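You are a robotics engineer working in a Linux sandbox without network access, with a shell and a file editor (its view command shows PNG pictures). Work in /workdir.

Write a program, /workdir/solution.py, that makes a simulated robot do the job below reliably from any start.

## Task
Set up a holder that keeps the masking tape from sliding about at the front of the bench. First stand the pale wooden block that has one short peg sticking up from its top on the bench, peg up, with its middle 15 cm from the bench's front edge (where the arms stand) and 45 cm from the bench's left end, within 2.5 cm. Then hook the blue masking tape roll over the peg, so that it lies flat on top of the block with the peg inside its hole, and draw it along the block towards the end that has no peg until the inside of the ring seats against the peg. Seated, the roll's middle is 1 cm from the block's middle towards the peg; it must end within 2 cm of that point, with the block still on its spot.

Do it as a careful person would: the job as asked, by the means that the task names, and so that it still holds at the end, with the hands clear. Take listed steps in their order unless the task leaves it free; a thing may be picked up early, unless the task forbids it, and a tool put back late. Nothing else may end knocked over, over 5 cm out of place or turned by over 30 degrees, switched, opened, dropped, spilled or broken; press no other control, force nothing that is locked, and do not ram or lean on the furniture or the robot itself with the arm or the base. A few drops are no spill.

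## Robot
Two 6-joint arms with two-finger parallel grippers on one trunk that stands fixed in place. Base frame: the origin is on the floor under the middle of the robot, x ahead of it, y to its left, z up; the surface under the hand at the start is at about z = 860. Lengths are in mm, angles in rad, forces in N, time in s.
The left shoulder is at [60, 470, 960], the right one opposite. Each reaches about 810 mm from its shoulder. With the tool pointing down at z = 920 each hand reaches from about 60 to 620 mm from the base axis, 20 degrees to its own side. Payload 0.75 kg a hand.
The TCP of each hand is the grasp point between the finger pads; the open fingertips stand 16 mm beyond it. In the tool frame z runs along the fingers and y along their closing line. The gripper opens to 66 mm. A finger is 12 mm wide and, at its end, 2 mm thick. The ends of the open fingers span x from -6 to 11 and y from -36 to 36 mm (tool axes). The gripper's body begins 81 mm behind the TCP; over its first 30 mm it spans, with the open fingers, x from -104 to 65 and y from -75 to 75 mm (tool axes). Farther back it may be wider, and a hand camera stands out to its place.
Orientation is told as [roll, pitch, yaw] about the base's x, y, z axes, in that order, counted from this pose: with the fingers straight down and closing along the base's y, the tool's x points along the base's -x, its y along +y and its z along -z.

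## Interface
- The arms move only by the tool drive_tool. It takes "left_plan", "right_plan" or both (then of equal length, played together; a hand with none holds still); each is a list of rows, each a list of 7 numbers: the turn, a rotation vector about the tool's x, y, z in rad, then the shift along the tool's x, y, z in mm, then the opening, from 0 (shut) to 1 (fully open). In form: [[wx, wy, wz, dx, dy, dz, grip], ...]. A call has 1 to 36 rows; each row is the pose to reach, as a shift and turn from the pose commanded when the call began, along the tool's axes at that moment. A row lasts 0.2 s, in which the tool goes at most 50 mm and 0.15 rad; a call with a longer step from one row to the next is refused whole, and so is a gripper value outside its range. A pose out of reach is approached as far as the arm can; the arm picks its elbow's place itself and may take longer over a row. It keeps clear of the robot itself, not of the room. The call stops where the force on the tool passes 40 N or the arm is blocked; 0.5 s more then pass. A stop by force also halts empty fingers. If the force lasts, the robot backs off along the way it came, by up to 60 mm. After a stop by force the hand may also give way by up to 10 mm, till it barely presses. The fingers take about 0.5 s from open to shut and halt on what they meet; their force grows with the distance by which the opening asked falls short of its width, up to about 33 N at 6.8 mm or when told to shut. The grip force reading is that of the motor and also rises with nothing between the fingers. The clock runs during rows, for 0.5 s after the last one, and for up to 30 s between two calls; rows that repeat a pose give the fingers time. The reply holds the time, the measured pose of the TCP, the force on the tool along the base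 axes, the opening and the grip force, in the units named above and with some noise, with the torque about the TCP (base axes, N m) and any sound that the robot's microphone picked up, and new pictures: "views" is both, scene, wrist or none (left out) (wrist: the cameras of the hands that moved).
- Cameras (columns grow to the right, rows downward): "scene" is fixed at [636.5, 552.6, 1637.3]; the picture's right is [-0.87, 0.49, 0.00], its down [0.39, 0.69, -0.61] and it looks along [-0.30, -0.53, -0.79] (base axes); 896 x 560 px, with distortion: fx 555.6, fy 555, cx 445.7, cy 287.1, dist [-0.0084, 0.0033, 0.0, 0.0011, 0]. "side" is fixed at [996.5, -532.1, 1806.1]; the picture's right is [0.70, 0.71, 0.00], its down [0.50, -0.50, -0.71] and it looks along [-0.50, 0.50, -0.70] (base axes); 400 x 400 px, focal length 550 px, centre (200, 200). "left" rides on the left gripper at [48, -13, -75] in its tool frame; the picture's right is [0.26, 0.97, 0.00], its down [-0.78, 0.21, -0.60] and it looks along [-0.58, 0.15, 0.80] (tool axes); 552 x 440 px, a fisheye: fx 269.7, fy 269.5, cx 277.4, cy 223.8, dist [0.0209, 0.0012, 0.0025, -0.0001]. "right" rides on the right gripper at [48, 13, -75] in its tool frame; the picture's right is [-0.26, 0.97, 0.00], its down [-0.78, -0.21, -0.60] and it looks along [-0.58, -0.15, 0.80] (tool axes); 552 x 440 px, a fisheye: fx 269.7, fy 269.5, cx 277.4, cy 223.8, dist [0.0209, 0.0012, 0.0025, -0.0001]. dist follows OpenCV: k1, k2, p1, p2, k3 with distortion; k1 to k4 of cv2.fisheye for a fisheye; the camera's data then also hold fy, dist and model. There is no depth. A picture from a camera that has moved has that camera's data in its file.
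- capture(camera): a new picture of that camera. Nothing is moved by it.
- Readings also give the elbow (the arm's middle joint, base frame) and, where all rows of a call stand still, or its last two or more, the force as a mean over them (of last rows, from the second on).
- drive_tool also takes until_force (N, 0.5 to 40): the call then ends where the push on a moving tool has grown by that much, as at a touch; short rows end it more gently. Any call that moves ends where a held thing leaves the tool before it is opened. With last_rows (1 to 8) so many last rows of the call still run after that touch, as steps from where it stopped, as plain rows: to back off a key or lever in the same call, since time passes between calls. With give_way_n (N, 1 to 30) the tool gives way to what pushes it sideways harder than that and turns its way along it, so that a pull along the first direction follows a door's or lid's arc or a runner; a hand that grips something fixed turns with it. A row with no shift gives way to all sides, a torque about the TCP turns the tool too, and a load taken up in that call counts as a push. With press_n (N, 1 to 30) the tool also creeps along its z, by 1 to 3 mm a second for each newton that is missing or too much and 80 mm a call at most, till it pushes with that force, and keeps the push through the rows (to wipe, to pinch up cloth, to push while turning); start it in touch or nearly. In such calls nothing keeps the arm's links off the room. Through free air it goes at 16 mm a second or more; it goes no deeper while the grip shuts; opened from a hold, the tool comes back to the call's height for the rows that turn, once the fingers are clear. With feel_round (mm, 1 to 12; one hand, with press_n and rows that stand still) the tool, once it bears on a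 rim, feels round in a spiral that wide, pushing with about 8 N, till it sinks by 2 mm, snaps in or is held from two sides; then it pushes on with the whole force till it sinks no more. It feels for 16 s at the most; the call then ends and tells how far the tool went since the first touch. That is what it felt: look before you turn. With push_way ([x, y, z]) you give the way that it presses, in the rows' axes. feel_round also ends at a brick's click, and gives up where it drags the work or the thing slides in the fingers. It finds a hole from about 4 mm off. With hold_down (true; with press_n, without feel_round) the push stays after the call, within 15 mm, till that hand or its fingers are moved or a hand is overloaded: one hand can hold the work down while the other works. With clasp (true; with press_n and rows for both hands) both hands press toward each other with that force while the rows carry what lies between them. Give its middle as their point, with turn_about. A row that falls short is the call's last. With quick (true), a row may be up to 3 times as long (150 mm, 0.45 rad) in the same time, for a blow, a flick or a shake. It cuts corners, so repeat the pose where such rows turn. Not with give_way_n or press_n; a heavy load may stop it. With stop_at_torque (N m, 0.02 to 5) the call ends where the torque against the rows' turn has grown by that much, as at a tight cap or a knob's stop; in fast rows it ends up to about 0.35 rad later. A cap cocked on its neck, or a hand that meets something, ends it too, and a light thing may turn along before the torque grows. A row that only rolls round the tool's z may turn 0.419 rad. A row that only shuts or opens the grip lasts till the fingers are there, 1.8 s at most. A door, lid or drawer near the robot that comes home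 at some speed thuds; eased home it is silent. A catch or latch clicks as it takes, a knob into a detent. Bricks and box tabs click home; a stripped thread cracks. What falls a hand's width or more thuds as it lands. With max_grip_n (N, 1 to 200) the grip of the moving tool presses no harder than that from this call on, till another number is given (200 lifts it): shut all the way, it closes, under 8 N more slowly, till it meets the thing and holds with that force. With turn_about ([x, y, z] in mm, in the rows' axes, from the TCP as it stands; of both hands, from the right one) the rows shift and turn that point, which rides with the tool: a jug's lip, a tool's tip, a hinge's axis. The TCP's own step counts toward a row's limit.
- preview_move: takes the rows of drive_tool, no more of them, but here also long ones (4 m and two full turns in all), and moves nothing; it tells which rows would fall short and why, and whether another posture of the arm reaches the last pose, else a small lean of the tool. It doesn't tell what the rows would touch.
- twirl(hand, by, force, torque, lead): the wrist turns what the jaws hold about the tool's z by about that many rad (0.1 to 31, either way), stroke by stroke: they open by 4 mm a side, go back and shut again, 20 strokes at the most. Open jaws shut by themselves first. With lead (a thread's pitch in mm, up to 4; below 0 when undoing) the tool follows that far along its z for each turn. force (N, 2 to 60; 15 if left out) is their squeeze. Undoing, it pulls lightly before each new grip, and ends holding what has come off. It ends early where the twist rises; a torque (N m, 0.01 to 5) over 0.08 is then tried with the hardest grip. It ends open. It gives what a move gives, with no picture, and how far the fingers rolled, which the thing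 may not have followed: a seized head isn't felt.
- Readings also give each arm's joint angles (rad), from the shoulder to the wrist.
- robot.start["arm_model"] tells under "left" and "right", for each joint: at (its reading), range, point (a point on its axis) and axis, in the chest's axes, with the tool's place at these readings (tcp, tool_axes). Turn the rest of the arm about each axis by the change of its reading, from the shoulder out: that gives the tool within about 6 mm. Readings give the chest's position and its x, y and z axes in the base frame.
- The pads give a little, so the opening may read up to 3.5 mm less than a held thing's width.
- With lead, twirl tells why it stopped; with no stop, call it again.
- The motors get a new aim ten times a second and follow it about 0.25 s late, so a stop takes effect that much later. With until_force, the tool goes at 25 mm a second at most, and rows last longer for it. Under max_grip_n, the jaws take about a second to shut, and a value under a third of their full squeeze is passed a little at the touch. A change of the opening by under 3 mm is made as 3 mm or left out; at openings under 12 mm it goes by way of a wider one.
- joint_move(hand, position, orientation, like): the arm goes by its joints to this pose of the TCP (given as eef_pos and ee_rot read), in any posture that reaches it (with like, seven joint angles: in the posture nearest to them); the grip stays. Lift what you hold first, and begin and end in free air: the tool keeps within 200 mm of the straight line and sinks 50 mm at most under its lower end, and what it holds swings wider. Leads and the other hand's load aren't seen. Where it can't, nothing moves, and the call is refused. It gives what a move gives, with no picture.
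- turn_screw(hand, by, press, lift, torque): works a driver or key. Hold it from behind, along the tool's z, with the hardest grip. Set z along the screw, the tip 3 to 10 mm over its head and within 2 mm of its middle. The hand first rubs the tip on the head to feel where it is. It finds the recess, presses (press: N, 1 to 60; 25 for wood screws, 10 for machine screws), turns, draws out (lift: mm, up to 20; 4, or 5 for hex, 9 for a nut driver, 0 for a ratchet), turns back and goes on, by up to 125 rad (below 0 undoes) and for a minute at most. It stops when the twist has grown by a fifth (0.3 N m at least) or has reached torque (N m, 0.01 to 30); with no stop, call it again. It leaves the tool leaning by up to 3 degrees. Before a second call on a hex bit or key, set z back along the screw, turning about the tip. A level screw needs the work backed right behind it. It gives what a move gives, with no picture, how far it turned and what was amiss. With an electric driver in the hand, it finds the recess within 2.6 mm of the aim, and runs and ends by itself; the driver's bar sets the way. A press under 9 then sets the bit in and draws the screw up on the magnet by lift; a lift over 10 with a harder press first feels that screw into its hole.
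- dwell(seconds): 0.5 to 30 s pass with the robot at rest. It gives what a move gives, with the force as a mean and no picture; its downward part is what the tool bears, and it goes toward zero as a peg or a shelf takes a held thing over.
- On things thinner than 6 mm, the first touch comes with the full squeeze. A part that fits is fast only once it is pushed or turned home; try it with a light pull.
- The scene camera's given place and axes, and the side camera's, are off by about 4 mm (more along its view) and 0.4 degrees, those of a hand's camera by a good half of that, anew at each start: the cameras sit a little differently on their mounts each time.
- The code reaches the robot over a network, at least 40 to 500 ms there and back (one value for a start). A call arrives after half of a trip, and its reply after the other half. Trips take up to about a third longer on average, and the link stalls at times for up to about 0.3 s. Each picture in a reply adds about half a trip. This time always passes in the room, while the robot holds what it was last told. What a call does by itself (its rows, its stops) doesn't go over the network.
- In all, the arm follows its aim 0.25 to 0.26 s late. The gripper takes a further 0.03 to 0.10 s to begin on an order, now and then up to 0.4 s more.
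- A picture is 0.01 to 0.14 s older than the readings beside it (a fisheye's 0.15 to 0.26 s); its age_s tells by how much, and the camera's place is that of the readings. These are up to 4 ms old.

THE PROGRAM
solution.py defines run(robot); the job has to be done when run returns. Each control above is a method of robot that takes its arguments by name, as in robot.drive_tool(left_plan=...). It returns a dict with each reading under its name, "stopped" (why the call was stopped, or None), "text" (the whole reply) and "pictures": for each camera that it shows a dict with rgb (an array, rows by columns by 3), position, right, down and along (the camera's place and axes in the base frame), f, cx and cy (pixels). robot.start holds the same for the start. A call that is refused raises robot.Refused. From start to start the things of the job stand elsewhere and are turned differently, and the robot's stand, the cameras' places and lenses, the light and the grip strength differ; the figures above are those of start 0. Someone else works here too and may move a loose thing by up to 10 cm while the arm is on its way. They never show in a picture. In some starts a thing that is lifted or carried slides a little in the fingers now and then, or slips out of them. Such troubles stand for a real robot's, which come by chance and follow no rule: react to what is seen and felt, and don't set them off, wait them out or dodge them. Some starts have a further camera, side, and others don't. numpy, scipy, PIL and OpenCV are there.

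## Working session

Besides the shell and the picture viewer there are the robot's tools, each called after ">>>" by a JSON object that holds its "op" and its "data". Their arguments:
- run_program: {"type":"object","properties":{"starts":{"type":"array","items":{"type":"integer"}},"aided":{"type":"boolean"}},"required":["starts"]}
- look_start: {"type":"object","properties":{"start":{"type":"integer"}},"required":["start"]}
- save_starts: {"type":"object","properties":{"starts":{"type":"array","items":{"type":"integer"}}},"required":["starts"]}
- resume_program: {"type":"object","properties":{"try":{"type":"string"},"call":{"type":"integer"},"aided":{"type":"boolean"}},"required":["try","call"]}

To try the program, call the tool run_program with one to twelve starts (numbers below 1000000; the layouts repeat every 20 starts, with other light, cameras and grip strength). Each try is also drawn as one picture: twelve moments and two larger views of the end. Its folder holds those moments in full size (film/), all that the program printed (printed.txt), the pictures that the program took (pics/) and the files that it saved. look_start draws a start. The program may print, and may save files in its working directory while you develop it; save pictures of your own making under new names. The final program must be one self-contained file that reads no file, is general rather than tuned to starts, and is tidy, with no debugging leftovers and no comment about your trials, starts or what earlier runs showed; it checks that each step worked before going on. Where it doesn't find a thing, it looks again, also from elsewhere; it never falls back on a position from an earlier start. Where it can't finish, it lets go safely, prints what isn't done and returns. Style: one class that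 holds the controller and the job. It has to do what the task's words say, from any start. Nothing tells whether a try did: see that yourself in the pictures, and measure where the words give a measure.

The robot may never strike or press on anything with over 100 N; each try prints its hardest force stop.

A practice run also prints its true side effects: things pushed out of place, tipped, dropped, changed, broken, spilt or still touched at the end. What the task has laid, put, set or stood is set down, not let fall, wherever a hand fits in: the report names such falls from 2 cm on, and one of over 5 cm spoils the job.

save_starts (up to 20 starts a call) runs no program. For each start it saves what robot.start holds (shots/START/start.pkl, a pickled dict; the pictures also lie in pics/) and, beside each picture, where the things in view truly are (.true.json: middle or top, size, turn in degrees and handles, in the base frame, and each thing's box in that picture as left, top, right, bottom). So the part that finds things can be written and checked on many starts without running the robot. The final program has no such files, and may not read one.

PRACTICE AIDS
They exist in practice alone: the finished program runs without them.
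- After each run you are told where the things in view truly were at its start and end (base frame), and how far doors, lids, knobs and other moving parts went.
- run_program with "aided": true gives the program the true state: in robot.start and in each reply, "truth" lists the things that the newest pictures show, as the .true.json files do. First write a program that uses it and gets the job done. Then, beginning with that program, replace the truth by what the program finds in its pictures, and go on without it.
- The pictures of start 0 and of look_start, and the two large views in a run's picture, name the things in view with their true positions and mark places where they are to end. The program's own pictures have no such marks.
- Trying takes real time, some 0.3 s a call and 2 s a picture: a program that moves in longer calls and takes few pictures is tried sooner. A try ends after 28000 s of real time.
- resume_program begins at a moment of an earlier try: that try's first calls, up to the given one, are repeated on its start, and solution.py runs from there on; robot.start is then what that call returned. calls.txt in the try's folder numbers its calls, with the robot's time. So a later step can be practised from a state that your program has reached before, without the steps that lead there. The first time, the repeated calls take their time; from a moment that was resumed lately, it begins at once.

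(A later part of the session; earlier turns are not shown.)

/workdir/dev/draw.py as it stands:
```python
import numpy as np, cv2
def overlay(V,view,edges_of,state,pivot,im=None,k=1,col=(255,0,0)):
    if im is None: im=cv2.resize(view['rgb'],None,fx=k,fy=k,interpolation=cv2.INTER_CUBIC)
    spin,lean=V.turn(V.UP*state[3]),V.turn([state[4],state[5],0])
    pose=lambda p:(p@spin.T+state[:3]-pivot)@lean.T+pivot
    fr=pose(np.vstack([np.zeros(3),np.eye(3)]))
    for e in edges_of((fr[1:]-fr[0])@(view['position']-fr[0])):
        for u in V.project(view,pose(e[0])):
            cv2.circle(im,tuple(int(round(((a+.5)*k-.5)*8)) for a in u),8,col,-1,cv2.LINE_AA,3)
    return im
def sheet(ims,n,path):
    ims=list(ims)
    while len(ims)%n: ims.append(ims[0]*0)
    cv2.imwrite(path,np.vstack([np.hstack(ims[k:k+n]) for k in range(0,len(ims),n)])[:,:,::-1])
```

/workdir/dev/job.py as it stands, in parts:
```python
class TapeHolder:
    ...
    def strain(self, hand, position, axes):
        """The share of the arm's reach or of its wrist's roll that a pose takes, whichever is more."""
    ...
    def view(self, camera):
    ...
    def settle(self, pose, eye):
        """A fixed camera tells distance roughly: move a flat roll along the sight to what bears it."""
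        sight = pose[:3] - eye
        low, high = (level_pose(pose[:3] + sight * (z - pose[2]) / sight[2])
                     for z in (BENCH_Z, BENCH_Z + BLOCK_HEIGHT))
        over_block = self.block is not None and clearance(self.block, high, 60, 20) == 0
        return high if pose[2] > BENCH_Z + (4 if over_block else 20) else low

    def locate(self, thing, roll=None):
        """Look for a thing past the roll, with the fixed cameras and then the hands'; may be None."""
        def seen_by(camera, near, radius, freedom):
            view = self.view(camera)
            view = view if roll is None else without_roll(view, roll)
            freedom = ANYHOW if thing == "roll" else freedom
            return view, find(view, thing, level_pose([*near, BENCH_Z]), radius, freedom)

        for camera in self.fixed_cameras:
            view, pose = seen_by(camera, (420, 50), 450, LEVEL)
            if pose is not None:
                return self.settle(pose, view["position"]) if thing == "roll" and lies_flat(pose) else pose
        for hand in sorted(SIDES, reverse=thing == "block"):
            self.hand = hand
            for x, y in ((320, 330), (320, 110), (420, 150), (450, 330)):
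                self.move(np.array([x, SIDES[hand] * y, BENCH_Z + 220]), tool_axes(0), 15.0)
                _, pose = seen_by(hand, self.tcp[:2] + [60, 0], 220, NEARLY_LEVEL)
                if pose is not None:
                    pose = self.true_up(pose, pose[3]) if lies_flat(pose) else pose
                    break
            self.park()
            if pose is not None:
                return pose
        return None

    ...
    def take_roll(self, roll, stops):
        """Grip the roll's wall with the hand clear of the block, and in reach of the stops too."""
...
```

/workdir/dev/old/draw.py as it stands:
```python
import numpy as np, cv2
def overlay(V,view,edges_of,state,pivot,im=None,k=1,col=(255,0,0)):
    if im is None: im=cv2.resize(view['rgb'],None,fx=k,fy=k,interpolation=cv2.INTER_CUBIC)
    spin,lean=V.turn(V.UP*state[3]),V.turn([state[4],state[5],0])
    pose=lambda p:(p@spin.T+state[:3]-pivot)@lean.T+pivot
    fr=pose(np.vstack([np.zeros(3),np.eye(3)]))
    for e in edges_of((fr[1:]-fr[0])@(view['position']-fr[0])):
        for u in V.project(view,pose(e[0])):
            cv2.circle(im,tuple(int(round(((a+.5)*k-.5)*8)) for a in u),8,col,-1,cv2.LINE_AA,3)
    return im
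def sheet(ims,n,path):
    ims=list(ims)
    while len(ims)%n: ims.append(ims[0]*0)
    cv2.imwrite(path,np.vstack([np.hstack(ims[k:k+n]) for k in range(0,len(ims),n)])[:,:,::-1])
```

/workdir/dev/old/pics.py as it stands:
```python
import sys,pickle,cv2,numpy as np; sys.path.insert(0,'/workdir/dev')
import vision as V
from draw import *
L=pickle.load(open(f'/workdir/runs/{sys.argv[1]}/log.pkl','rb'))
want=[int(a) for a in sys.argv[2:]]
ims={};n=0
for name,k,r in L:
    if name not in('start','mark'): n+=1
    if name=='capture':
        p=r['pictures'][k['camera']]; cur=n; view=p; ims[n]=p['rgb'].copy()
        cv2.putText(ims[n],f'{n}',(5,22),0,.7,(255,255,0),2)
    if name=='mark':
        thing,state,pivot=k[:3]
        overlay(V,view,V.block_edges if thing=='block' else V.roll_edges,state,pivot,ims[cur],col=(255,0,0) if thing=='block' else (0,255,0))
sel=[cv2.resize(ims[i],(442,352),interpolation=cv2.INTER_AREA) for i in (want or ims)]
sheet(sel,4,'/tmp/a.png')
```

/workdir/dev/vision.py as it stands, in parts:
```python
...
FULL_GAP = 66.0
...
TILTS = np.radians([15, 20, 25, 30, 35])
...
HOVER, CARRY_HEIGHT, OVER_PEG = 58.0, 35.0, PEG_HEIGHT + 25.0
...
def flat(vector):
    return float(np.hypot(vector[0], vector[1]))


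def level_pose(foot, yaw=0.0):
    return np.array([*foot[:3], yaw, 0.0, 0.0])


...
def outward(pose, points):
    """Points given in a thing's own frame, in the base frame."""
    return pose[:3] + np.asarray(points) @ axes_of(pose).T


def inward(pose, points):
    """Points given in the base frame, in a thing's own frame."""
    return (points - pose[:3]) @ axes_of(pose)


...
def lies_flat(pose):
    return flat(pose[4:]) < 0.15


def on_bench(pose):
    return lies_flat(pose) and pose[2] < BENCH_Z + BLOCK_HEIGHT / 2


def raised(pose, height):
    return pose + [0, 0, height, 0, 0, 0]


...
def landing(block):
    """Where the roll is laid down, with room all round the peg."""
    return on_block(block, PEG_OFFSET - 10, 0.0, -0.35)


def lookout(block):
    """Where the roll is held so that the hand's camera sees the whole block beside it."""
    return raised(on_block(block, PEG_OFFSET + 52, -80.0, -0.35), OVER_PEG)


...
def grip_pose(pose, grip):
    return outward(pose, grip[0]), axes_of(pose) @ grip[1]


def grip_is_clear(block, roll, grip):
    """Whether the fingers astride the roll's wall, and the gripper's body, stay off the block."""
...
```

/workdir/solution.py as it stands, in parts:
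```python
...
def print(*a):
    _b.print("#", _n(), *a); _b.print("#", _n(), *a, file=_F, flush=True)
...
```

```bash
cd /workdir; grep -n "" runs/014_start11/notes.txt | sed -n '60,150p' | cut -c1-170
```

```text
60:      block vis 1.00 match 0.30 [ 439.1 -136.3  874.9] [-79.3   1.8   2.7]
61:  # 56 right rail [370, 49, 917] y-90.0 t3 tape [325, 242, 872] y85.0 t0
62:      block vis 0.76 match 0.57 [375.8  47.6 896.5] [-90.2  -1.8  -3.8]
63:      block vis 0.79 match 0.66 [373.3  48.3 894.2] [-90.5  -0.5   0.1]
64:      block vis 0.77 match 0.61 [375.7  48.8 893.7] [-90.1   1.2  -3.5]
65:      block vis 0.94 match 0.37 [377.8  47.4 882.1] [-90.9  -1.6  -3.8]
66:      block vis 1.00 match 0.31 [372.3  48.2 872.4] [-90.2   4.3  -1.7]
67:> set_down #56 right [373.71  47.45 858.83  -1.58   0.     0.  ]
68:< set_down #66 None tcp [373.6  49.5 888.6] gap 49.4
69:  # 68 right rail [370, 50, 881] y-90.0 t2 tape [325, 242, 872] y85.0 t0
70:      block vis 0.74 match 0.71 [375.7  49.  859.7] [-90.3  -1.4  -1. ]
71:      block vis 0.78 match 0.67 [374.9  49.1 858.8] [-90.7  -0.5  -0.2]
72:      block vis 0.82 match 0.52 [372.2  48.9 854.8] [-92.8   5.6   2. ]
73:      block vis 1.00 match 0.35 [375.4  44.6 844. ] [-92.6   6.2  -1.3]
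74:      block vis 1.00 match 0.31 [371.7  49.1 837.3] [-91.    2.9   1.2]
75:  # 73 scene rail [371, 50, 880] y-90.0 t0 tape [325, 242, 872] y85.0 t0
76:      roll vis 1.00 match 1.00 [323.7 243.3 854. ] [-0.   0.1  0.6]
77:  # 74 scene rail [371, 50, 880] y-90.0 t0 tape [325, 242, 872] y85.0 t0
78:      block vis 1.00 match 1.00 [372.3  48.7 860. ] [-90.6   0.    0. ]
79:> hook_roll #74 right [327.21 240.99 860.     0.     0.     0.  ]
80:> take #74 left roll [327.21 240.99 860.    -2.62   0.     0.  ]
81:  # 77 left rail [371, 50, 880] y-90.0 t0 tape [325, 242, 872] y85.0 t0
82:      roll vis 0.83 match 1.00 [322.9 242.8 857.9] [-150.    -1.4    0.8]
83:  # 80 left rail [371, 50, 880] y-90.0 t0 tape [325, 242, 872] y85.0 t0
84:      roll vis 0.76 match 1.00 [326.  245.9 857.9] [-149.9   -0.9    0.3]
85:  # 88 left rail [371, 50, 880] y-90.0 t0 tape [326, 245, 873] y88.0 t0
86:      roll vis 0.52 match 0.97 [328.8 249.6 857.8] [-150.1    0.4   -0.1]
87:< take #88 [-0.77  6.15 -2.52  0.    0.    0.  ] tcp [299.  286.1 879.2] gap 18.0
88:> carry #88 left [290.62 -36.28 940.48  -3.5    0.     0.  ]
89:  # 92 left rail [371, 50, 880] y-90.0 t0 tape [328, 245, 957] y89.0 t1
90:      roll vis 0.52 match 0.99 [329.5 249.1 941.6] [-150.3    0.1   -0.4]
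91:  # 96 left rail [371, 50, 880] y-90.0 t0 tape [286, -39, 954] y39.0 t1
92:      roll vis 0.46 match 1.00 [289.3 -36.1 940.6] [159.    0.1  -0.2]
93:      block vis 0.97 match 1.00 [369.7  56.5 859.2] [-88.5   0.8   0.3]
94:> carry #96 left [371.95  52.29 941.93  -3.5    0.     0.  ]
95:  # 98 left rail [371, 50, 880] y-90.0 t0 tape [286, -39, 954] y39.0 t1
96:      roll vis 0.46 match 1.00 [287.8 -36.3 941.3] [156.8  -0.8  -0.5]
97:# 101 Looking again, as DEV DROP 0 0.
98:> recover #101 left
99:  # 105 scene rail [371, 50, 880] y-90.0 t0 tape [371, 51, 923] y41.0 t11
100:      roll vis 1.00 match 1.00 [369.8  48.4 906.4] [  0.  -10.6   1.3]
101:  # 106 scene rail [371, 50, 880] y-90.0 t0 tape [371, 51, 923] y41.0 t11
102:      block vis 0.79 match 0.34 [592.1 395.7 860. ] [131.4   0.    0. ]
103:  # 107 side rail [371, 50, 880] y-90.0 t0 tape [371, 51, 923] y41.0 t11
104:      block vis 1.00 match 0.48 [594.6  61.4 860. ] [-157.8   -0.    -0. ]
105:  # 110 right rail [371, 50, 880] y-90.0 t0 tape [371, 51, 923] y41.0 t11
106:      block vis 1.00 match 0.42 [ 544.  -429.4  857.8] [141.6  -4.   -1.5]
107:  # 113 right rail [371, 50, 880] y-90.0 t0 tape [371, 51, 923] y41.0 t11
108:      block vis 1.00 match 0.57 [ 597.7 -163.6  862.7] [-2.3 -1.   1.3]
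109:  # 116 right rail [371, 50, 880] y-90.0 t0 tape [371, 51, 923] y41.0 t11
110:      block vis 1.00 match 0.55 [ 616.8 -167.8  856.7] [-0.6 -0.4 -0.6]
111:  # 119 right rail [371, 50, 880] y-90.0 t0 tape [371, 51, 923] y41.0 t11
112:      block vis 0.73 match 0.60 [ 626.5 -453.6  862.9] [-3.9  1.6 -2.5]
113:  # 123 left rail [371, 50, 880] y-90.0 t0 tape [371, 51, 923] y41.0 t11
114:      block vis 0.93 match 0.46 [535.4 409.3 854.6] [135.9   1.5   1.3]
115:  # 126 left rail [371, 50, 880] y-90.0 t0 tape [371, 51, 923] y41.0 t11
116:      block vis 0.80 match 0.43 [550.7  62.5 857.5] [-108.8    0.     1.1]
117:  # 129 left rail [371, 50, 880] y-90.0 t0 tape [371, 51, 923] y41.0 t11
118:      block vis 0.43 match 0.59 [358.2  54.2 861.1] [-98.6   0.7  -0. ]
119:  # 132 left rail [371, 50, 880] y-90.0 t0 tape [371, 51, 923] y41.0 t11
120:      block vis 1.00 match 0.44 [460.1 175.2 861.1] [78.6 -2.8  0.1]
121:> move_roll_aside #133 left [369.83  48.45 906.4    0.    -0.19   0.02]
122:> take #133 left roll [369.83  48.45 906.4   -2.62  -0.19   0.02]
123:  # 137 left rail [371, 50, 880] y-90.0 t0 tape [371, 51, 923] y41.0 t11
124:      roll vis 0.87 match 1.00 [371.1  51.6 910.1] [-150.1  -11.4    0.8]
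125:  # 141 left rail [371, 50, 880] y-90.0 t0 tape [371, 51, 923] y41.0 t11
126:      roll vis 0.81 match 1.00 [371.5  51.4 910. ] [-150.2  -11.4    0.8]
127:  # 149 left rail [371, 50, 880] y-90.0 t0 tape [370, 52, 923] y40.0 t11
128:      roll vis 0.49 match 0.95 [372.5  53.1 910. ] [-150.4  -11.8    0.3]
129:< take #149 [1.62 2.98 3.64 0.   0.   0.  ] tcp [343.6  93.3 923.2] gap 15.8
130:> carry #149 left [343.75 261.85 946.64  -2.62   0.     0.  ]
131:  # 153 left rail [371, 50, 880] y-90.0 t0 tape [378, 53, 923] y48.0 t11
132:      roll vis 0.58 match 1.00 [377.9  57.4 915.4] [-140.5  -10.8    1.8]
133:  # 154 STOPPED stopped in row 1 (left hand): the held thing left the tool; the commanded pose is now the measured one
134:# 154 Looking again, as the roll slipped out of the fingers.
135:> recover #154 left
136:  # 159 scene rail [371, 50, 880] y-90.0 t0 tape [378, 53, 923] y48.0 t11
137:      roll vis 1.00 match 1.00 [376.7  50.3 906.6] [  0.  -10.4   2.2]
138:  # 160 scene rail [371, 50, 880] y-90.0 t0 tape [378, 53, 923] y48.0 t11
139:      block vis 0.79 match 0.32 [593.4 395.9 860. ] [129.4   0.    0. ]
140:  # 161 side rail [371, 50, 880] y-90.0 t0 tape [378, 53, 923] y48.0 t11
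141:      block vis 1.00 match 0.49 [594.7  61.8 860. ] [-157.8   -0.    -0. ]
142:  # 164 right rail [371, 50, 880] y-90.0 t0 tape [378, 53, 923] y48.0 t11
143:      block vis 0.59 match 0.69 [ 524.2 -496.3  867.2] [-16.1  -4.   -1.4]
144:  # 167 right rail [371, 50, 880] y-90.0 t0 tape [378, 53, 923] y48.0 t11
145:      block vis 1.00 match 0.61 [ 602.9 -164.8  856.2] [-1.1 -0.8  1.9]
146:  # 170 right rail [371, 50, 880] y-90.0 t0 tape [378, 53, 923] y48.0 t11
147:      block vis 1.00 match 0.52 [ 617.1 -167.6  858.7] [-0.8 -0.8 -1.3]
148:  # 174 right rail [371, 50, 880] y-90.0 t0 tape [378, 53, 923] y48.0 t11
149:      block vis 0.74 match 0.41 [ 624.7 -456.5  865.3] [ 3.8 -0.7 -1.2]
150:  # 178 left rail [371, 50, 880] y-90.0 t0 tape [378, 53, 923] y48.0 t11
```

```bash
cd /workdir; cp dev/job.py dev/old/job_014.py; cp dev/vision.py dev/old/vision_014.py
python - <<'E'
p='dev/job.py'
s=open(p).read()
s=s.replace('''        """Look for a thing past the roll, with the fixed cameras and then the hands'; may be None."""
''','''        """Look for a thing past the roll, with the fixed cameras and then the hands'; may be None."""
''')
old='''                return self.settle(pose, view["position"]) if thing == "roll" and lies_flat(pose) else pose
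        for hand in sorted'''
new='''                return self.settle(pose, view["position"]) if thing == "roll" and lies_flat(pose) else pose
        if roll is not None and not on_bench(roll):
            return None  # the roll lies over the thing, and has to be taken off first
        for hand in sorted'''
assert old in s
s=s.replace(old,new)
open(p,'w').write(s)
E
cat dev/vision.py dev/job.py > solution.py; python -c "import solution"; awk 'length>108{print FILENAME": "FNR": "length}' solution.py; rm -rf __pycache__
```

```text
solution.py: 522: 110
solution.py: 534: 110
solution.py: 730: 113
solution.py: 806: 110
solution.py: 836: 111
solution.py: 890: 113
```

```bash
cd /workdir; awk 'length>100{print FNR": "length": "$0}' solution.py; python - <<'E'
import ast,re
src=open('/workdir/solution.py').read()
t=ast.parse(src)
names=set()
for n in ast.walk(t):
    if isinstance(n,(ast.FunctionDef,ast.ClassDef)): names.add(n.name)
    if isinstance(n,ast.Name) and isinstance(n.ctx,ast.Store): names.add(n.id)
    if isinstance(n,ast.arg): names.add(n.arg)
print([n for n in names if len(re.findall(r'\b'+n+r'\b',src))<2])
E
```

```text
128: 101:     """The tool's position and axes in the block's frame; inset brings it towards the wrist's end."""
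255: 101:     hidden = cover(view, fingers, 14) & (view["dark"] | (view["wood"] < 0.33) & (view["blue"] < 0.2))
299: 104:             score += sign * sum(shifted(sides, along, sign * BLOCK_WIDTH / 2) for along in (-50, 0, 50))
321: 102:     """Edge samples: (points, tangents, normals, colour maps of which one falls along the normals)."""
369: 104:                 slope = slope - np.sign(gap) / 10 * np.array([sample(view[c], pixels) for c in colours])
413: 101:     search, edges_of = (search_block, block_edges) if thing == "block" else (search_roll, roll_edges)
433: 101:         grid = outward(level_pose([*middle, BENCH_Z], yaw), np.stack([across, along, 0 * along], -1))
454: 101:     """The view, shifted and turned so that it shows the roll at this pose; None without the roll."""
510: 103:         """The share of the arm's reach or of its wrist's roll that a pose takes, whichever is more."""
521: 104:         """The first (hand, grip) that is at ease in all poses, else the least strained; may be None."""
522: 110:         strains = [max(self.strain(hand, *grip_pose(pose, grip)) for pose in poses) for hand, grip in choices]
532: 104:         count = min(int(max(np.linalg.norm(offset) / step, np.linalg.norm(spin) / 0.12)) + 1, 36 - rest)
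534: 110:         rows = [[*(spin * s).tolist(), *(offset @ aim * s).tolist(), self.opening / FULL_GAP] for s in shares]
547: 106:             if distance < within and Rotation.from_matrix(self.axes.T @ axes).magnitude() < 0.01 * within:
550: 104:             # At a long reach the joints' friction alone can stop a call; then the hand still gains way.
579: 104:         self.move(np.array([270.0, side * 400, BENCH_Z + 220]), tool_axes(-side * PARK_YAW), 20.0, 45.0)
593: 103:         """Correct the hand's readings by a thing that lies flat at this yaw; returns its pose then."""
627: 103:         """A fixed camera tells distance roughly: move a flat roll along the sight to what bears it."""
635: 102:         """Look for a thing past the roll, with the fixed cameras and then the hands'; may be None."""
645: 107:                 return self.settle(pose, view["position"]) if thing == "roll" and lies_flat(pose) else pose
668: 102:         """Views aligned on the roll, each with the most that its yaw may be off: fixed ones first."""
683: 106:                 end = find_bench_edge(view, (front[0] + 200, 500), 190, 300, front[3] - np.pi / 2, leeway)
685: 101:             if count >= len(self.fixed_cameras) and spans and (np.ptp(spans) < 15 or len(spans) > 2):
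688: 102:                 return level_pose(outward(front, [-FROM_FRONT, along, 0]), wrap(front[3] + np.pi / 2))
700: 104:             seen = find(self.view(self.hand), thing, pose, 130, NEARLY_LEVEL if level else TILTED, 0.55)
730: 113:             choices = [("left", grip) for grip in map(roll_grip, TILTS) if grip_is_clear(self.block, pose, grip)]
777: 101:                         height = CARRY_HEIGHT if self.load[0] == "block" else BLOCK_HEIGHT + OVER_PEG
789: 102:         """(hand, grip, stop) with the stop as far as can be from abreast to the spot; may be None."""
791: 105:                    for hand, twist in (("right", 0.0), ("left", np.pi), ("right", np.pi), ("left", 0.0))]
799: 101:                 choice = self.easiest(choices, [raised(path[0], HOVER), *raised(path, CARRY_HEIGHT)])
806: 110:         abreast = level_pose(outward(self.spot, inward(self.spot, self.block[:3]) * [1, 0, 0]), self.block[3])
818: 102:         """Grip the nearer end of a block that lies too far off to be lifted, and slide it to stop."""
820: 107:                    for lean in (0.0, -0.12, 0.12, -0.24, 0.24) for hand in SIDES for twist in (0.0, np.pi)]
836: 111:         block = self.block + self.take_roll(roll, [lookout(self.block), raised(landing(self.block), OVER_PEG)])
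845: 101:         """With one finger in its hole, draw the loose roll along the block till it meets the peg."""
865: 106:         """Seat a roll that lies on the block; returns the poses of both, or None if it is off the peg."""
890: 113:             if holder is not None and not on_bench(roll) and flat(roll + holder[0] - holder[1] - self.spot) < 17:
['__init__']
```

```bash
cd /workdir; python - <<'E'
p='dev/job.py'
s=open(p).read()
def rep(a,b):
    global s
    assert s.count(a)==1,a
    s=s.replace(a,b)
rep('''        strains = [max(self.strain(hand, *grip_pose(pose, grip)) for pose in poses) for hand, grip in choices]
''','''        strains = [max(self.strain(hand, *grip_pose(pose, grip)) for pose in poses)
                   for hand, grip in choices]
''')
rep('''        rows = [[*(spin * s).tolist(), *(offset @ aim * s).tolist(), self.opening / FULL_GAP] for s in shares]
''','''        rows = [[*(spin * share).tolist(), *(offset @ aim * share).tolist(), self.opening / FULL_GAP]
                for share in shares]
''')
rep('''            choices = [("left", grip) for grip in map(roll_grip, TILTS) if grip_is_clear(self.block, pose, grip)]
''','''            choices = [("left", grip) for grip in map(roll_grip, TILTS)
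                       if grip_is_clear(self.block, pose, grip)]
''')
rep('''        abreast = level_pose(outward(self.spot, inward(self.spot, self.block[:3]) * [1, 0, 0]), self.block[3])
''','''        along = inward(self.spot, self.block[:3])[0]
        abreast = level_pose(outward(self.spot, [along, 0, 0]), self.block[3])
''')
rep('''        block = self.block + self.take_roll(roll, [lookout(self.block), raised(landing(self.block), OVER_PEG)])
''','''        stops = [lookout(self.block), raised(landing(self.block), OVER_PEG)]
        block = self.block + self.take_roll(roll, stops)
''')
rep('''            if holder is not None and not on_bench(roll) and flat(roll + holder[0] - holder[1] - self.spot) < 17:
                return True
''','''            if holder is not None and not on_bench(roll):
                block = roll + holder[0] - holder[1]
                if flat(block - self.spot) < 17:
                    return True
''')
rep('''                return self.settle(pose, view["position"]) if thing == "roll" and lies_flat(pose) else pose
''','''                flat_roll = thing == "roll" and lies_flat(pose)
                return self.settle(pose, view["position"]) if flat_roll else pose
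''')
open(p,'w').write(s)
E
cat dev/vision.py dev/job.py > solution.py; python -B -c "import solution"; awk 'length>106{print FNR": "length}' solution.py; md5sum solution.py
```

```text
825: 107
2127c1a00d47d7fc4cae6241de483df8  solution.py
```

>>> {"op": "run_program", "data": {"starts": [160,161,162,163,164,165,166,167,168,169]}}

```text
start 160: the program ran to its end; ended at 212 s after 169 calls; force stops 0; side effects: none; picture: runs/015_start160/film.png
truly, at the start (base frame, mm): dowelled rail middle [456.0, -132.0, 880.0], turned -90.0 degrees; front of the bench top [450.0, -450.0, 860.0], turned -90.0 degrees; masking tape middle [570.0, 314.0, 872.0], turned -14.0 degrees; dowel peg middle [456.0, -172.0, 900.0], slid to 0.0 (shut 0.0, open 18.0); bench dog middle [650.0, 75.0, 886.0], turned -90.0 degrees
truly, at the end (base frame, mm): dowelled rail middle [469.0, 104.0, 880.0], turned -90.0 degrees; front of the bench top [450.0, -450.0, 860.0], turned -90.0 degrees; masking tape middle [466.0, 96.0, 912.0], turned -74.0 degrees; dowel peg middle [469.0, 64.0, 900.0], slid to 0.0 (shut 0.0, open 18.0)
truly, parts that move: dowel peg slides from 0 (shut) to 18 (open) mm: 0 at the start, 0 to 0 on the way, 0 at the end; top drawer unit drawer slides from 0 (shut) to 445 (open) mm: 0 at the start, 0 to 0 on the way, 0 at the end; second drawer unit drawer slides from 0 (shut) to 445 (open) mm: 0 at the start, 0 to 0 on the way, 0 at the end
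Done: the block is on its spot and the roll is seated against the peg.

start 161: the program ran to its end; ended at 213 s after 150 calls; force stops 0; side effects: none; picture: runs/015_start161/film.png
truly, at the start (base frame, mm): dowelled rail middle [354.0, -218.0, 880.0], turned -90.0 degrees; front of the bench top [400.0, -500.0, 860.0], turned -90.0 degrees; masking tape middle [436.0, 247.0, 872.0], turned -89.0 degrees; dowel peg middle [354.0, -258.0, 900.0], slid to 0.0 (shut 0.0, open 18.0); pine lid panel middle [551.0, -175.0, 868.0], turned -90.0 degrees; walnut panel middle [546.0, -365.0, 868.0], turned -90.0 degrees; bench dog middle [600.0, 25.0, 886.0], turned -90.0 degrees; sanding block middle [521.0, -515.0, 875.0], turned -19.0 degrees; top drawer unit drawer middle [508.0, -270.0, 650.0], slid to 0.0 (shut 0.0, open 445.0); oil brush middle [624.0, -560.0, 868.0], turned 85.0 degrees
truly, at the end (base frame, mm): dowelled rail middle [418.0, 63.0, 880.0], turned -91.0 degrees; front of the bench top [400.0, -500.0, 860.0], turned -90.0 degrees; masking tape middle [418.0, 56.0, 912.0], turned -142.0 degrees; sanding block middle [521.0, -515.0, 875.0], turned -19.0 degrees; walnut panel middle [546.0, -365.0, 868.0], turned -90.0 degrees; oil dish middle [506.0, -620.0, 875.0], turned -82.0 degrees; pine lid panel middle [551.0, -175.0, 868.0], turned -90.0 degrees; oil brush middle [624.0, -560.0, 868.0], turned 85.0 degrees; dowel peg middle [417.0, 23.0, 900.0], slid to 0.0 (shut 0.0, open 18.0)
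truly, parts that move: dowel peg slides from 0 (shut) to 18 (open) mm: 0 at the start, 0 to 0 on the way, 0 at the end; top drawer unit drawer slides from 0 (shut) to 445 (open) mm: 0 at the start, 0 to 0 on the way, 0 at the end; second drawer unit drawer slides from 0 (shut) to 445 (open) mm: 0 at the start, 0 to 0 on the way, 0 at the end
Looking again, as the block has been moved.
Done: the block is on its spot and the roll is seated against the peg.

start 162: the program ran to its end; ended at 229 s after 162 calls; force stops 0; side effects: none; picture: runs/015_start162/film.png
truly, at the start (base frame, mm): dowelled rail middle [343.0, -187.0, 880.0], turned -90.0 degrees; front of the bench top [400.0, -550.0, 860.0], turned -90.0 degrees; masking tape middle [377.0, 217.0, 872.0], turned 1.0 degrees; dowel peg middle [343.0, -227.0, 900.0], slid to 0.0 (shut 0.0, open 18.0); bench dog middle [600.0, -25.0, 886.0], turned -90.0 degrees; pine lid panel middle [546.0, -225.0, 868.0], turned -90.0 degrees
truly, at the end (base frame, mm): dowelled rail middle [421.0, 6.0, 880.0], turned -90.0 degrees; front of the bench top [400.0, -550.0, 860.0], turned -90.0 degrees; masking tape middle [416.0, -2.0, 912.0], turned -49.0 degrees; walnut panel middle [541.0, -415.0, 868.0], turned -90.0 degrees; sanding block middle [516.0, -565.0, 875.0], turned -19.0 degrees; pine lid panel middle [546.0, -225.0, 868.0], turned -90.0 degrees; oil dish middle [501.0, -670.0, 875.0], turned -82.0 degrees; dowel peg middle [421.0, -34.0, 900.0], slid to 0.0 (shut 0.0, open 18.0)
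truly, parts that move: dowel peg slides from 0 (shut) to 18 (open) mm: 0 at the start, 0 to 0 on the way, 0 at the end; top drawer unit drawer slides from 0 (shut) to 445 (open) mm: 0 at the start, 0 to 0 on the way, 0 at the end; second drawer unit drawer slides from 0 (shut) to 445 (open) mm: 0 at the start, 0 to 0 on the way, 0 at the end
Looking again, as the roll slipped out of the fingers.
Done: the block is on its spot and the roll is seated against the peg.

start 163: the program ran to its end; ended at 195 s after 140 calls; force stops 0; side effects: none; picture: runs/015_start163/film.png
truly, at the start (base frame, mm): dowelled rail middle [414.0, -96.0, 880.0], turned -90.0 degrees; front of the bench top [400.0, -500.0, 860.0], turned -90.0 degrees; masking tape middle [348.0, 333.0, 872.0], turned -134.0 degrees; dowel peg middle [414.0, -136.0, 900.0], slid to 0.0 (shut 0.0, open 18.0); pine lid panel middle [560.0, -175.0, 868.0], turned -90.0 degrees; bench dog middle [600.0, 25.0, 886.0], turned -90.0 degrees; walnut panel middle [555.0, -365.0, 868.0], turned -90.0 degrees
truly, at the end (base frame, mm): dowelled rail middle [425.0, 47.0, 880.0], turned -91.0 degrees; front of the bench top [400.0, -500.0, 860.0], turned -90.0 degrees; masking tape middle [422.0, 40.0, 912.0], turned 174.0 degrees; sanding block middle [530.0, -515.0, 875.0], turned -19.0 degrees; walnut panel middle [555.0, -365.0, 868.0], turned -90.0 degrees; oil dish middle [515.0, -620.0, 875.0], turned -82.0 degrees; pine lid panel middle [560.0, -175.0, 868.0], turned -90.0 degrees
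truly, parts that move: dowel peg slides from 0 (shut) to 18 (open) mm: 0 at the start, 0 to 0 on the way, 0 at the end; top drawer unit drawer slides from 0 (shut) to 445 (open) mm: 0 at the start, 0 to 0 on the way, 0 at the end; second drawer unit drawer slides from 0 (shut) to 445 (open) mm: 0 at the start, 0 to 0 on the way, 0 at the end
Looking again, as the roll has been moved.
Done: the block is on its spot and the roll is seated against the peg.

start 164: the program ran to its end; ended at 297 s after 190 calls; force stops 0; side effects: none; picture: runs/015_start164/film.png
truly, at the start (base frame, mm): dowelled rail middle [465.0, -143.0, 880.0], turned -90.0 degrees; front of the bench top [400.0, -500.0, 860.0], turned -90.0 degrees; masking tape middle [412.0, 274.0, 872.0], turned -49.0 degrees; dowel peg middle [465.0, -183.0, 900.0], slid to 0.0 (shut 0.0, open 18.0); bench dog middle [600.0, 25.0, 886.0], turned -90.0 degrees; pine lid panel middle [655.0, -112.0, 868.0], turned -90.0 degrees; walnut panel middle [650.0, -312.0, 868.0], turned -90.0 degrees
truly, at the end (base frame, mm): dowelled rail middle [417.0, 54.0, 880.0], turned -90.0 degrees; front of the bench top [400.0, -500.0, 860.0], turned -90.0 degrees; masking tape middle [418.0, 46.0, 912.0], turned -95.0 degrees; sanding block middle [625.0, -452.0, 875.0], turned -19.0 degrees; oil dish middle [610.0, -557.0, 875.0], turned -82.0 degrees; walnut panel middle [650.0, -312.0, 868.0], turned -90.0 degrees
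truly, parts that move: dowel peg slides from 0 (shut) to 18 (open) mm: 0 at the start, 0 to 0 on the way, 0 at the end; top drawer unit drawer slides from 0 (shut) to 445 (open) mm: 0 at the start, 0 to 0 on the way, 0 at the end; second drawer unit drawer slides from 0 (shut) to 445 (open) mm: 0 at the start, 0 to 0 on the way, 0 at the end
Looking again, as the right hand does not see the block.
Looking again, as the block slipped out of the fingers.
Looking again, as the block slipped out of the fingers.
Done: the block is on its spot and the roll is seated against the peg.

start 165: the program ran to its end; ended at 314 s after 220 calls; force stops 0; side effects: none; picture: runs/015_start165/film.png
truly, at the start (base frame, mm): dowelled rail middle [389.0, -258.0, 880.0], turned -90.0 degrees; front of the bench top [450.0, -550.0, 860.0], turned -90.0 degrees; masking tape middle [403.0, 226.0, 872.0], turned -117.0 degrees; dowel peg middle [389.0, -298.0, 900.0], slid to 0.0 (shut 0.0, open 18.0); bench dog middle [650.0, -25.0, 886.0], turned -90.0 degrees; pine lid panel middle [705.0, -257.0, 868.0], turned -90.0 degrees
truly, at the end (base frame, mm): dowelled rail middle [469.0, 5.0, 880.0], turned -90.0 degrees; front of the bench top [450.0, -550.0, 860.0], turned -90.0 degrees; masking tape middle [465.0, -2.0, 912.0], turned -172.0 degrees
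truly, parts that move: dowel peg slides from 0 (shut) to 18 (open) mm: 0 at the start, 0 to 0 on the way, 0 at the end; top drawer unit drawer slides from 0 (shut) to 445 (open) mm: 0 at the start, 0 to 0 on the way, 0 at the end; second drawer unit drawer slides from 0 (shut) to 445 (open) mm: 0 at the start, 0 to 0 on the way, 0 at the end
Looking again, as the block slipped out of the fingers.
Looking again, as the block has been moved.
Looking again, as the block slipped out of the fingers.
Looking again, as the block slipped out of the fingers.
Done: the block is on its spot and the roll is seated against the peg.

start 166: the program ran to its end; ended at 311 s after 256 calls; force stops 0; side effects: none; picture: runs/015_start166/film.png
truly, at the start (base frame, mm): dowelled rail middle [516.0, -23.0, 880.0], turned -90.0 degrees; front of the bench top [450.0, -450.0, 860.0], turned -90.0 degrees; masking tape middle [560.0, 279.0, 872.0], turned 95.0 degrees; oil dish middle [660.0, -603.0, 875.0], turned -82.0 degrees; bench dog middle [650.0, 75.0, 886.0], turned -90.0 degrees; dowel peg middle [516.0, -63.0, 900.0], slid to 0.0 (shut 0.0, open 18.0); sanding block middle [675.0, -498.0, 875.0], turned -19.0 degrees; pegged walnut rail middle [702.0, -828.0, 871.0], turned 7.0 degrees; pegged pine rail middle [742.0, -733.0, 871.0], turned -6.0 degrees; wax tin lid middle [670.0, -940.0, 883.0], turned -80.0 degrees; wax tin middle [670.0, -940.0, 872.0], turned -80.0 degrees
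truly, at the end (base frame, mm): dowelled rail middle [470.0, 102.0, 880.0], turned -90.0 degrees; front of the bench top [450.0, -450.0, 860.0], turned -90.0 degrees; masking tape middle [473.0, 94.0, 912.0], turned 56.0 degrees; dowel peg middle [470.0, 62.0, 900.0], slid to 0.0 (shut 0.0, open 18.0)
truly, parts that move: dowel peg slides from 0 (shut) to 18 (open) mm: 0 at the start, 0 to 0 on the way, 0 at the end; top drawer unit drawer slides from 0 (shut) to 445 (open) mm: 0 at the start, 0 to 0 on the way, 0 at the end
Looking again, as the block has been moved.
Looking again, as the roll slipped out of the fingers.
Looking again, as the roll slipped out of the fingers.
Looking again, as the roll slipped out of the fingers.
Done: the block is on its spot and the roll is seated against the peg.

start 167: the program ran to its end; ended at 194 s after 161 calls; force stops 0; side effects: none; picture: runs/015_start167/film.png
truly, at the start (base frame, mm): dowelled rail middle [362.0, -86.0, 880.0], turned -90.0 degrees; front of the bench top [450.0, -500.0, 860.0], turned -90.0 degrees; masking tape middle [412.0, 290.0, 872.0], turned 70.0 degrees; dowel peg middle [362.0, -126.0, 900.0], slid to 0.0 (shut 0.0, open 18.0); pine lid panel middle [604.0, -175.0, 868.0], turned -90.0 degrees; bench dog middle [650.0, 25.0, 886.0], turned -90.0 degrees; walnut panel middle [599.0, -365.0, 868.0], turned -90.0 degrees
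truly, at the end (base frame, mm): dowelled rail middle [472.0, 46.0, 880.0], turned -90.0 degrees; front of the bench top [450.0, -500.0, 860.0], turned -90.0 degrees; masking tape middle [467.0, 38.0, 912.0], turned 12.0 degrees; sanding block middle [574.0, -515.0, 875.0], turned -19.0 degrees; walnut panel middle [599.0, -365.0, 868.0], turned -90.0 degrees; oil dish middle [559.0, -620.0, 875.0], turned -82.0 degrees
truly, parts that move: dowel peg slides from 0 (shut) to 18 (open) mm: 0 at the start, 0 to 0 on the way, 0 at the end; top drawer unit drawer slides from 0 (shut) to 445 (open) mm: 0 at the start, 0 to 0 on the way, 0 at the end; second drawer unit drawer slides from 0 (shut) to 445 (open) mm: 0 at the start, 0 to 0 on the way, 0 at the end
Looking again, as the left hand does not see the block.
Looking again, as the roll slipped out of the fingers.
Done: the block is on its spot and the roll is seated against the peg.

start 168: the program ran to its end; ended at 222 s after 204 calls; force stops 0; side effects: none; picture: runs/015_start168/film.png
truly, at the start (base frame, mm): dowelled rail middle [401.0, -224.0, 880.0], turned -90.0 degrees; front of the bench top [450.0, -550.0, 860.0], turned -90.0 degrees; masking tape middle [473.0, 152.0, 872.0], turned 85.0 degrees; dowel peg middle [401.0, -264.0, 900.0], slid to 0.0 (shut 0.0, open 18.0); bench dog middle [650.0, -25.0, 886.0], turned -90.0 degrees
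truly, at the end (base frame, mm): dowelled rail middle [475.0, 8.0, 880.0], turned -90.0 degrees; front of the bench top [450.0, -550.0, 860.0], turned -90.0 degrees; masking tape middle [470.0, 1.0, 912.0], turned 39.0 degrees
truly, parts that move: dowel peg slides from 0 (shut) to 18 (open) mm: 0 at the start, 0 to 0 on the way, 0 at the end; top drawer unit drawer slides from 0 (shut) to 445 (open) mm: 0 at the start, 0 to 0 on the way, 0 at the end
Looking again, as the block has been moved.
Done: the block is on its spot and the roll is seated against the peg.

start 169: the program ran to its end; ended at 198 s after 167 calls; force stops 0; side effects: none; picture: runs/015_start169/film.png
truly, at the start (base frame, mm): dowelled rail middle [308.0, -96.0, 880.0], turned -90.0 degrees; masking tape middle [375.0, 345.0, 872.0], turned 163.0 degrees; dowel peg middle [308.0, -136.0, 900.0], slid to 0.0 (shut 0.0, open 18.0); pine lid panel middle [554.0, -175.0, 868.0], turned -90.0 degrees; bench dog middle [600.0, 25.0, 886.0], turned -90.0 degrees
truly, at the end (base frame, mm): dowelled rail middle [421.0, 51.0, 880.0], turned -89.0 degrees; front of the bench top [400.0, -500.0, 860.0], turned -90.0 degrees; masking tape middle [418.0, 42.0, 912.0], turned 104.0 degrees; sanding block middle [524.0, -515.0, 875.0], turned -19.0 degrees; walnut panel middle [549.0, -365.0, 868.0], turned -90.0 degrees; oil dish middle [509.0, -620.0, 875.0], turned -82.0 degrees; pine lid panel middle [554.0, -175.0, 868.0], turned -90.0 degrees; oil brush middle [627.0, -560.0, 868.0], turned 85.0 degrees
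truly, parts that move: dowel peg slides from 0 (shut) to 18 (open) mm: 0 at the start, 0 to 0 on the way, 0 at the end; top drawer unit drawer slides from 0 (shut) to 445 (open) mm: 0 at the start, 0 to 0 on the way, 0 at the end; second drawer unit drawer slides from 0 (shut) to 445 (open) mm: 0 at the start, 0 to 0 on the way, 0 at the end
Looking again, as the block slipped out of the fingers.
Done: the block is on its spot and the roll is seated against the peg.
```

View /workdir/runs/015_start167/film.png

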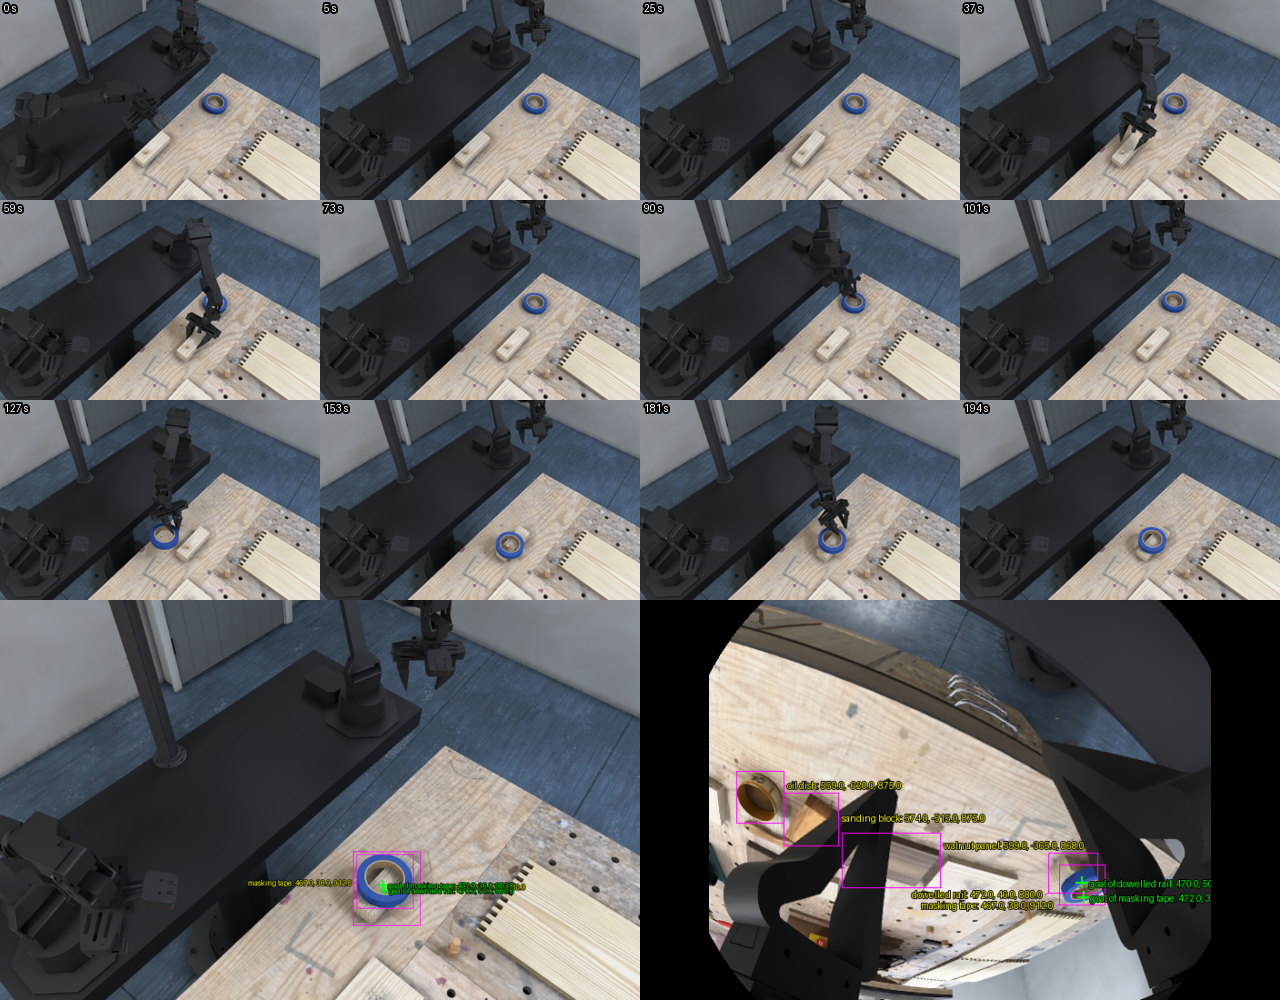

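```bash
cd /workdir; ls runs/015_start167 runs/015_start167/pics | head -60; cut -c1-150 runs/015_start167/calls.txt | head -40; cat dev/pics.py; cat dev/calls.py
```

```text
runs/015_start167:
calls.txt
film
film.png
pics
printed.txt
solution.py

runs/015_start167/pics:
000_left.json
000_left.png
000_right.json
000_right.png
000_scene.json
000_scene.png
000_side.json
000_side.png
003_scene.json
003_scene.png
004_scene.json
004_scene.png
005_side.json
005_side.png
006_scene.json
006_scene.png
010_left.json
010_left.png
013_left.json
013_left.png
020_scene.json
020_scene.png
021_scene.json
021_scene.png
025_left.json
025_left.png
028_left.json
028_left.png
038_left.json
038_left.png
043_left.json
043_left.png
047_left.json
047_left.png
061_left.json
061_left.png
068_scene.json
068_scene.png
069_scene.json
069_scene.png
073_left.json
073_left.png
076_left.json
076_left.png
086_left.json
086_left.png
093_scene.json
093_scene.png
094_scene.json
094_scene.png
099_left.json
1 2.0 s drive_tool
2 4.1 s drive_tool
3 4.2 s capture
4 4.6 s capture
5 5.2 s capture
6 5.5 s capture
7 11.8 s drive_tool
8 13.0 s dwell
9 13.1 s capture
10 14.4 s drive_tool
11 15.6 s dwell
12 15.7 s capture
13 17.2 s drive_tool
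14 18.4 s drive_tool
15 19.5 s drive_tool
16 24.4 s drive_tool
17 24.5 s capture
18 24.9 s capture
19 31.6 s drive_tool
20 32.7 s dwell
21 32.9 s capture
22 34.3 s drive_tool
23 35.4 s dwell
24 35.5 s capture
25 37.1 s drive_tool
26 38.3 s drive_tool
27 39.4 s drive_tool
28 40.2 s drive_tool
29 41.0 s drive_tool
30 42.5 s drive_tool
31 43.6 s dwell
32 43.7 s capture
33 45.3 s drive_tool
34 46.5 s drive_tool
35 47.6 s dwell
36 47.8 s capture
37 50.0 s drive_tool
38 50.8 s drive_tool
39 51.9 s dwell
40 52.0 s capture
from logs import *
# usage: pics.py [-r] cols run:n,n,n run:n
raw='-r' in sys.argv; args=[a for a in sys.argv[1:] if a!='-r']; cols=int(args[0]); ims=[]
for a in args[1:]:
    run,ns=a.split(':'); C=captures(run)
    for n in (map(int,ns.split(',')) if ns else C):
        c=C[n]; im=c['pic']['rgb'].copy()
        if not raw:
          for name,(pose,vis,match),guess,slack,cam in c['marks']:
            if name!='edge': overlay(dict(c['pic'],**cam),V.block_edges if name=='block' else V.roll_edges,pose,im,col=(255,0,0) if name=='block' else (0,255,0))
        if im.shape[:2]!=(440,552): im=cv2.resize(im,(552,440),interpolation=cv2.INTER_AREA)
        cv2.putText(im,f'{run[4:]} {n}',(5,22),0,.6,(255,255,0),2); ims.append(im)
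sheet(ims,cols,'/tmp/a.png')
import sys,pickle,numpy as np
np.set_printoptions(suppress=True,linewidth=220,precision=2)
L=pickle.load(open(f'/workdir/runs/{sys.argv[1]}/log.pkl','rb'))
a,b=int(sys.argv[2]),int(sys.argv[3]); n=0
for name,k,r in L:
    if name in('start','mark','note'):
        if name=='note' and a<=n<=b and len(sys.argv)>4: print(*k)
        continue
    n+=1
    if a<=n<=b:
        if name=='capture': print(n,'capture',k['camera'], r.get('time_s')); continue
        h='left' if 'left_plan' in k or k.get('hand')=='left' else 'right'
        rows=k.get(h+'_plan',[[0]*7])
        print(n,name[:5],h[0],len(rows),np.round(rows[-1],2),'->',r.get(h+'_eef_pos'),r.get(h+'_ee_rot'),r.get(h+'_finger_gap'),np.round(r.get(h+'_joint angles'),2),r.get('time_s'),(r.get('stopped') or '')[:40])
```

```bash
cd /workdir; ls runs/015_start164/pics/*.png | xargs -n1 basename | tr '\n' ' '; cat > dev/sheet.py <<'E'
import sys,cv2,numpy as np,glob
cols=int(sys.argv[1]); ims=[]
for a in sys.argv[2:]:
    run,ns=a.split(':')
    for n in ns.split(','):
        f=glob.glob(f'/workdir/runs/{run}/pics/{int(n):03d}_*.png')[0]
        im=cv2.imread(f)
        if im.shape[:2]!=(440,552): im=cv2.resize(im,(552,440),interpolation=cv2.INTER_AREA)
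        cv2.putText(im,f'{run[4:]} {n}',(5,22),0,.6,(0,255,255),2); ims.append(im)
while len(ims)%cols: ims.append(np.zeros_like(ims[0]))
cv2.imwrite('/tmp/a.png',np.vstack([np.hstack(ims[i:i+cols]) for i in range(0,len(ims),cols)]))
E
python dev/sheet.py 3 015_start167:10,13,25
```

```text
000_left.png 000_right.png 000_scene.png 000_side.png 003_scene.png 004_scene.png 005_side.png 006_scene.png 010_right.png 014_right.png 021_scene.png 022_scene.png 027_right.png 031_right.png 041_right.png 050_scene.png 051_scene.png 056_right.png 062_right.png 073_right.png 083_scene.png 084_scene.png 089_right.png 092_right.png 102_right.png 108_right.png 113_right.png 124_right.png 130_scene.png 131_scene.png 134_left.png 139_left.png 148_left.png 152_left.png 157_left.png 159_left.png 162_left.png 174_left.png 182_scene.png 185_left.png 189_left.png 197_left.png 200_left.png 204_left.png 207_left.png 210_left.png 220_left.png 222_scene.png 
```

View /tmp/a.png

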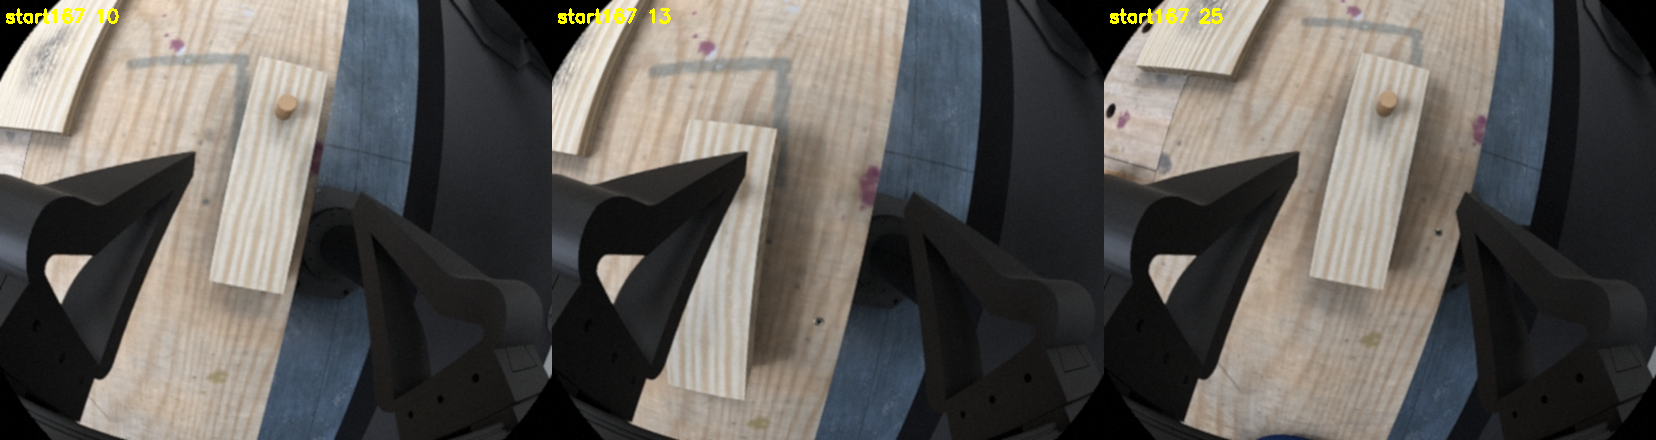

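```bash
cd /workdir; python dev/sheet.py 3 015_start164:10,14,41,73,102,108; for s in 165 166; do ls runs/015_start$s/pics/*.png | xargs -n1 basename | tr '\n' ' '; echo; done
```

```text
000_left.png 000_right.png 000_scene.png 000_side.png 003_scene.png 004_scene.png 005_side.png 006_scene.png 011_right.png 016_right.png 025_right.png 030_right.png 038_scene.png 039_scene.png 044_right.png 048_scene.png 049_scene.png 054_right.png 059_right.png 069_right.png 073_right.png 081_scene.png 082_scene.png 086_right.png 089_right.png 099_right.png 103_right.png 111_scene.png 112_scene.png 116_right.png 119_right.png 128_right.png 133_right.png 137_right.png 149_right.png 155_scene.png 156_scene.png 159_left.png 164_left.png 172_left.png 177_left.png 181_left.png 183_left.png 188_left.png 202_left.png 209_scene.png 212_left.png 216_left.png 224_left.png 227_left.png 230_left.png 233_left.png 237_left.png 240_left.png 249_left.png 252_scene.png 
000_left.png 000_right.png 000_scene.png 000_side.png 003_scene.png 004_scene.png 005_side.png 008_left.png 011_scene.png 015_right.png 019_scene.png 020_scene.png 025_right.png 028_right.png 038_right.png 044_right.png 050_right.png 062_right.png 070_scene.png 071_scene.png 075_left.png 078_left.png 088_left.png 092_left.png 097_left.png 111_left.png 117_scene.png 118_scene.png 123_left.png 131_left.png 140_left.png 147_scene.png 148_scene.png 151_left.png 156_left.png 165_left.png 172_scene.png 173_scene.png 176_left.png 181_left.png 189_left.png 196_scene.png 197_scene.png 201_left.png 205_left.png 214_left.png 218_left.png 223_left.png 225_left.png 228_left.png 241_left.png 246_scene.png 250_left.png 253_left.png 261_left.png 264_left.png 267_left.png 270_left.png 273_left.png 277_left.png 286_left.png 288_scene.png 
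```

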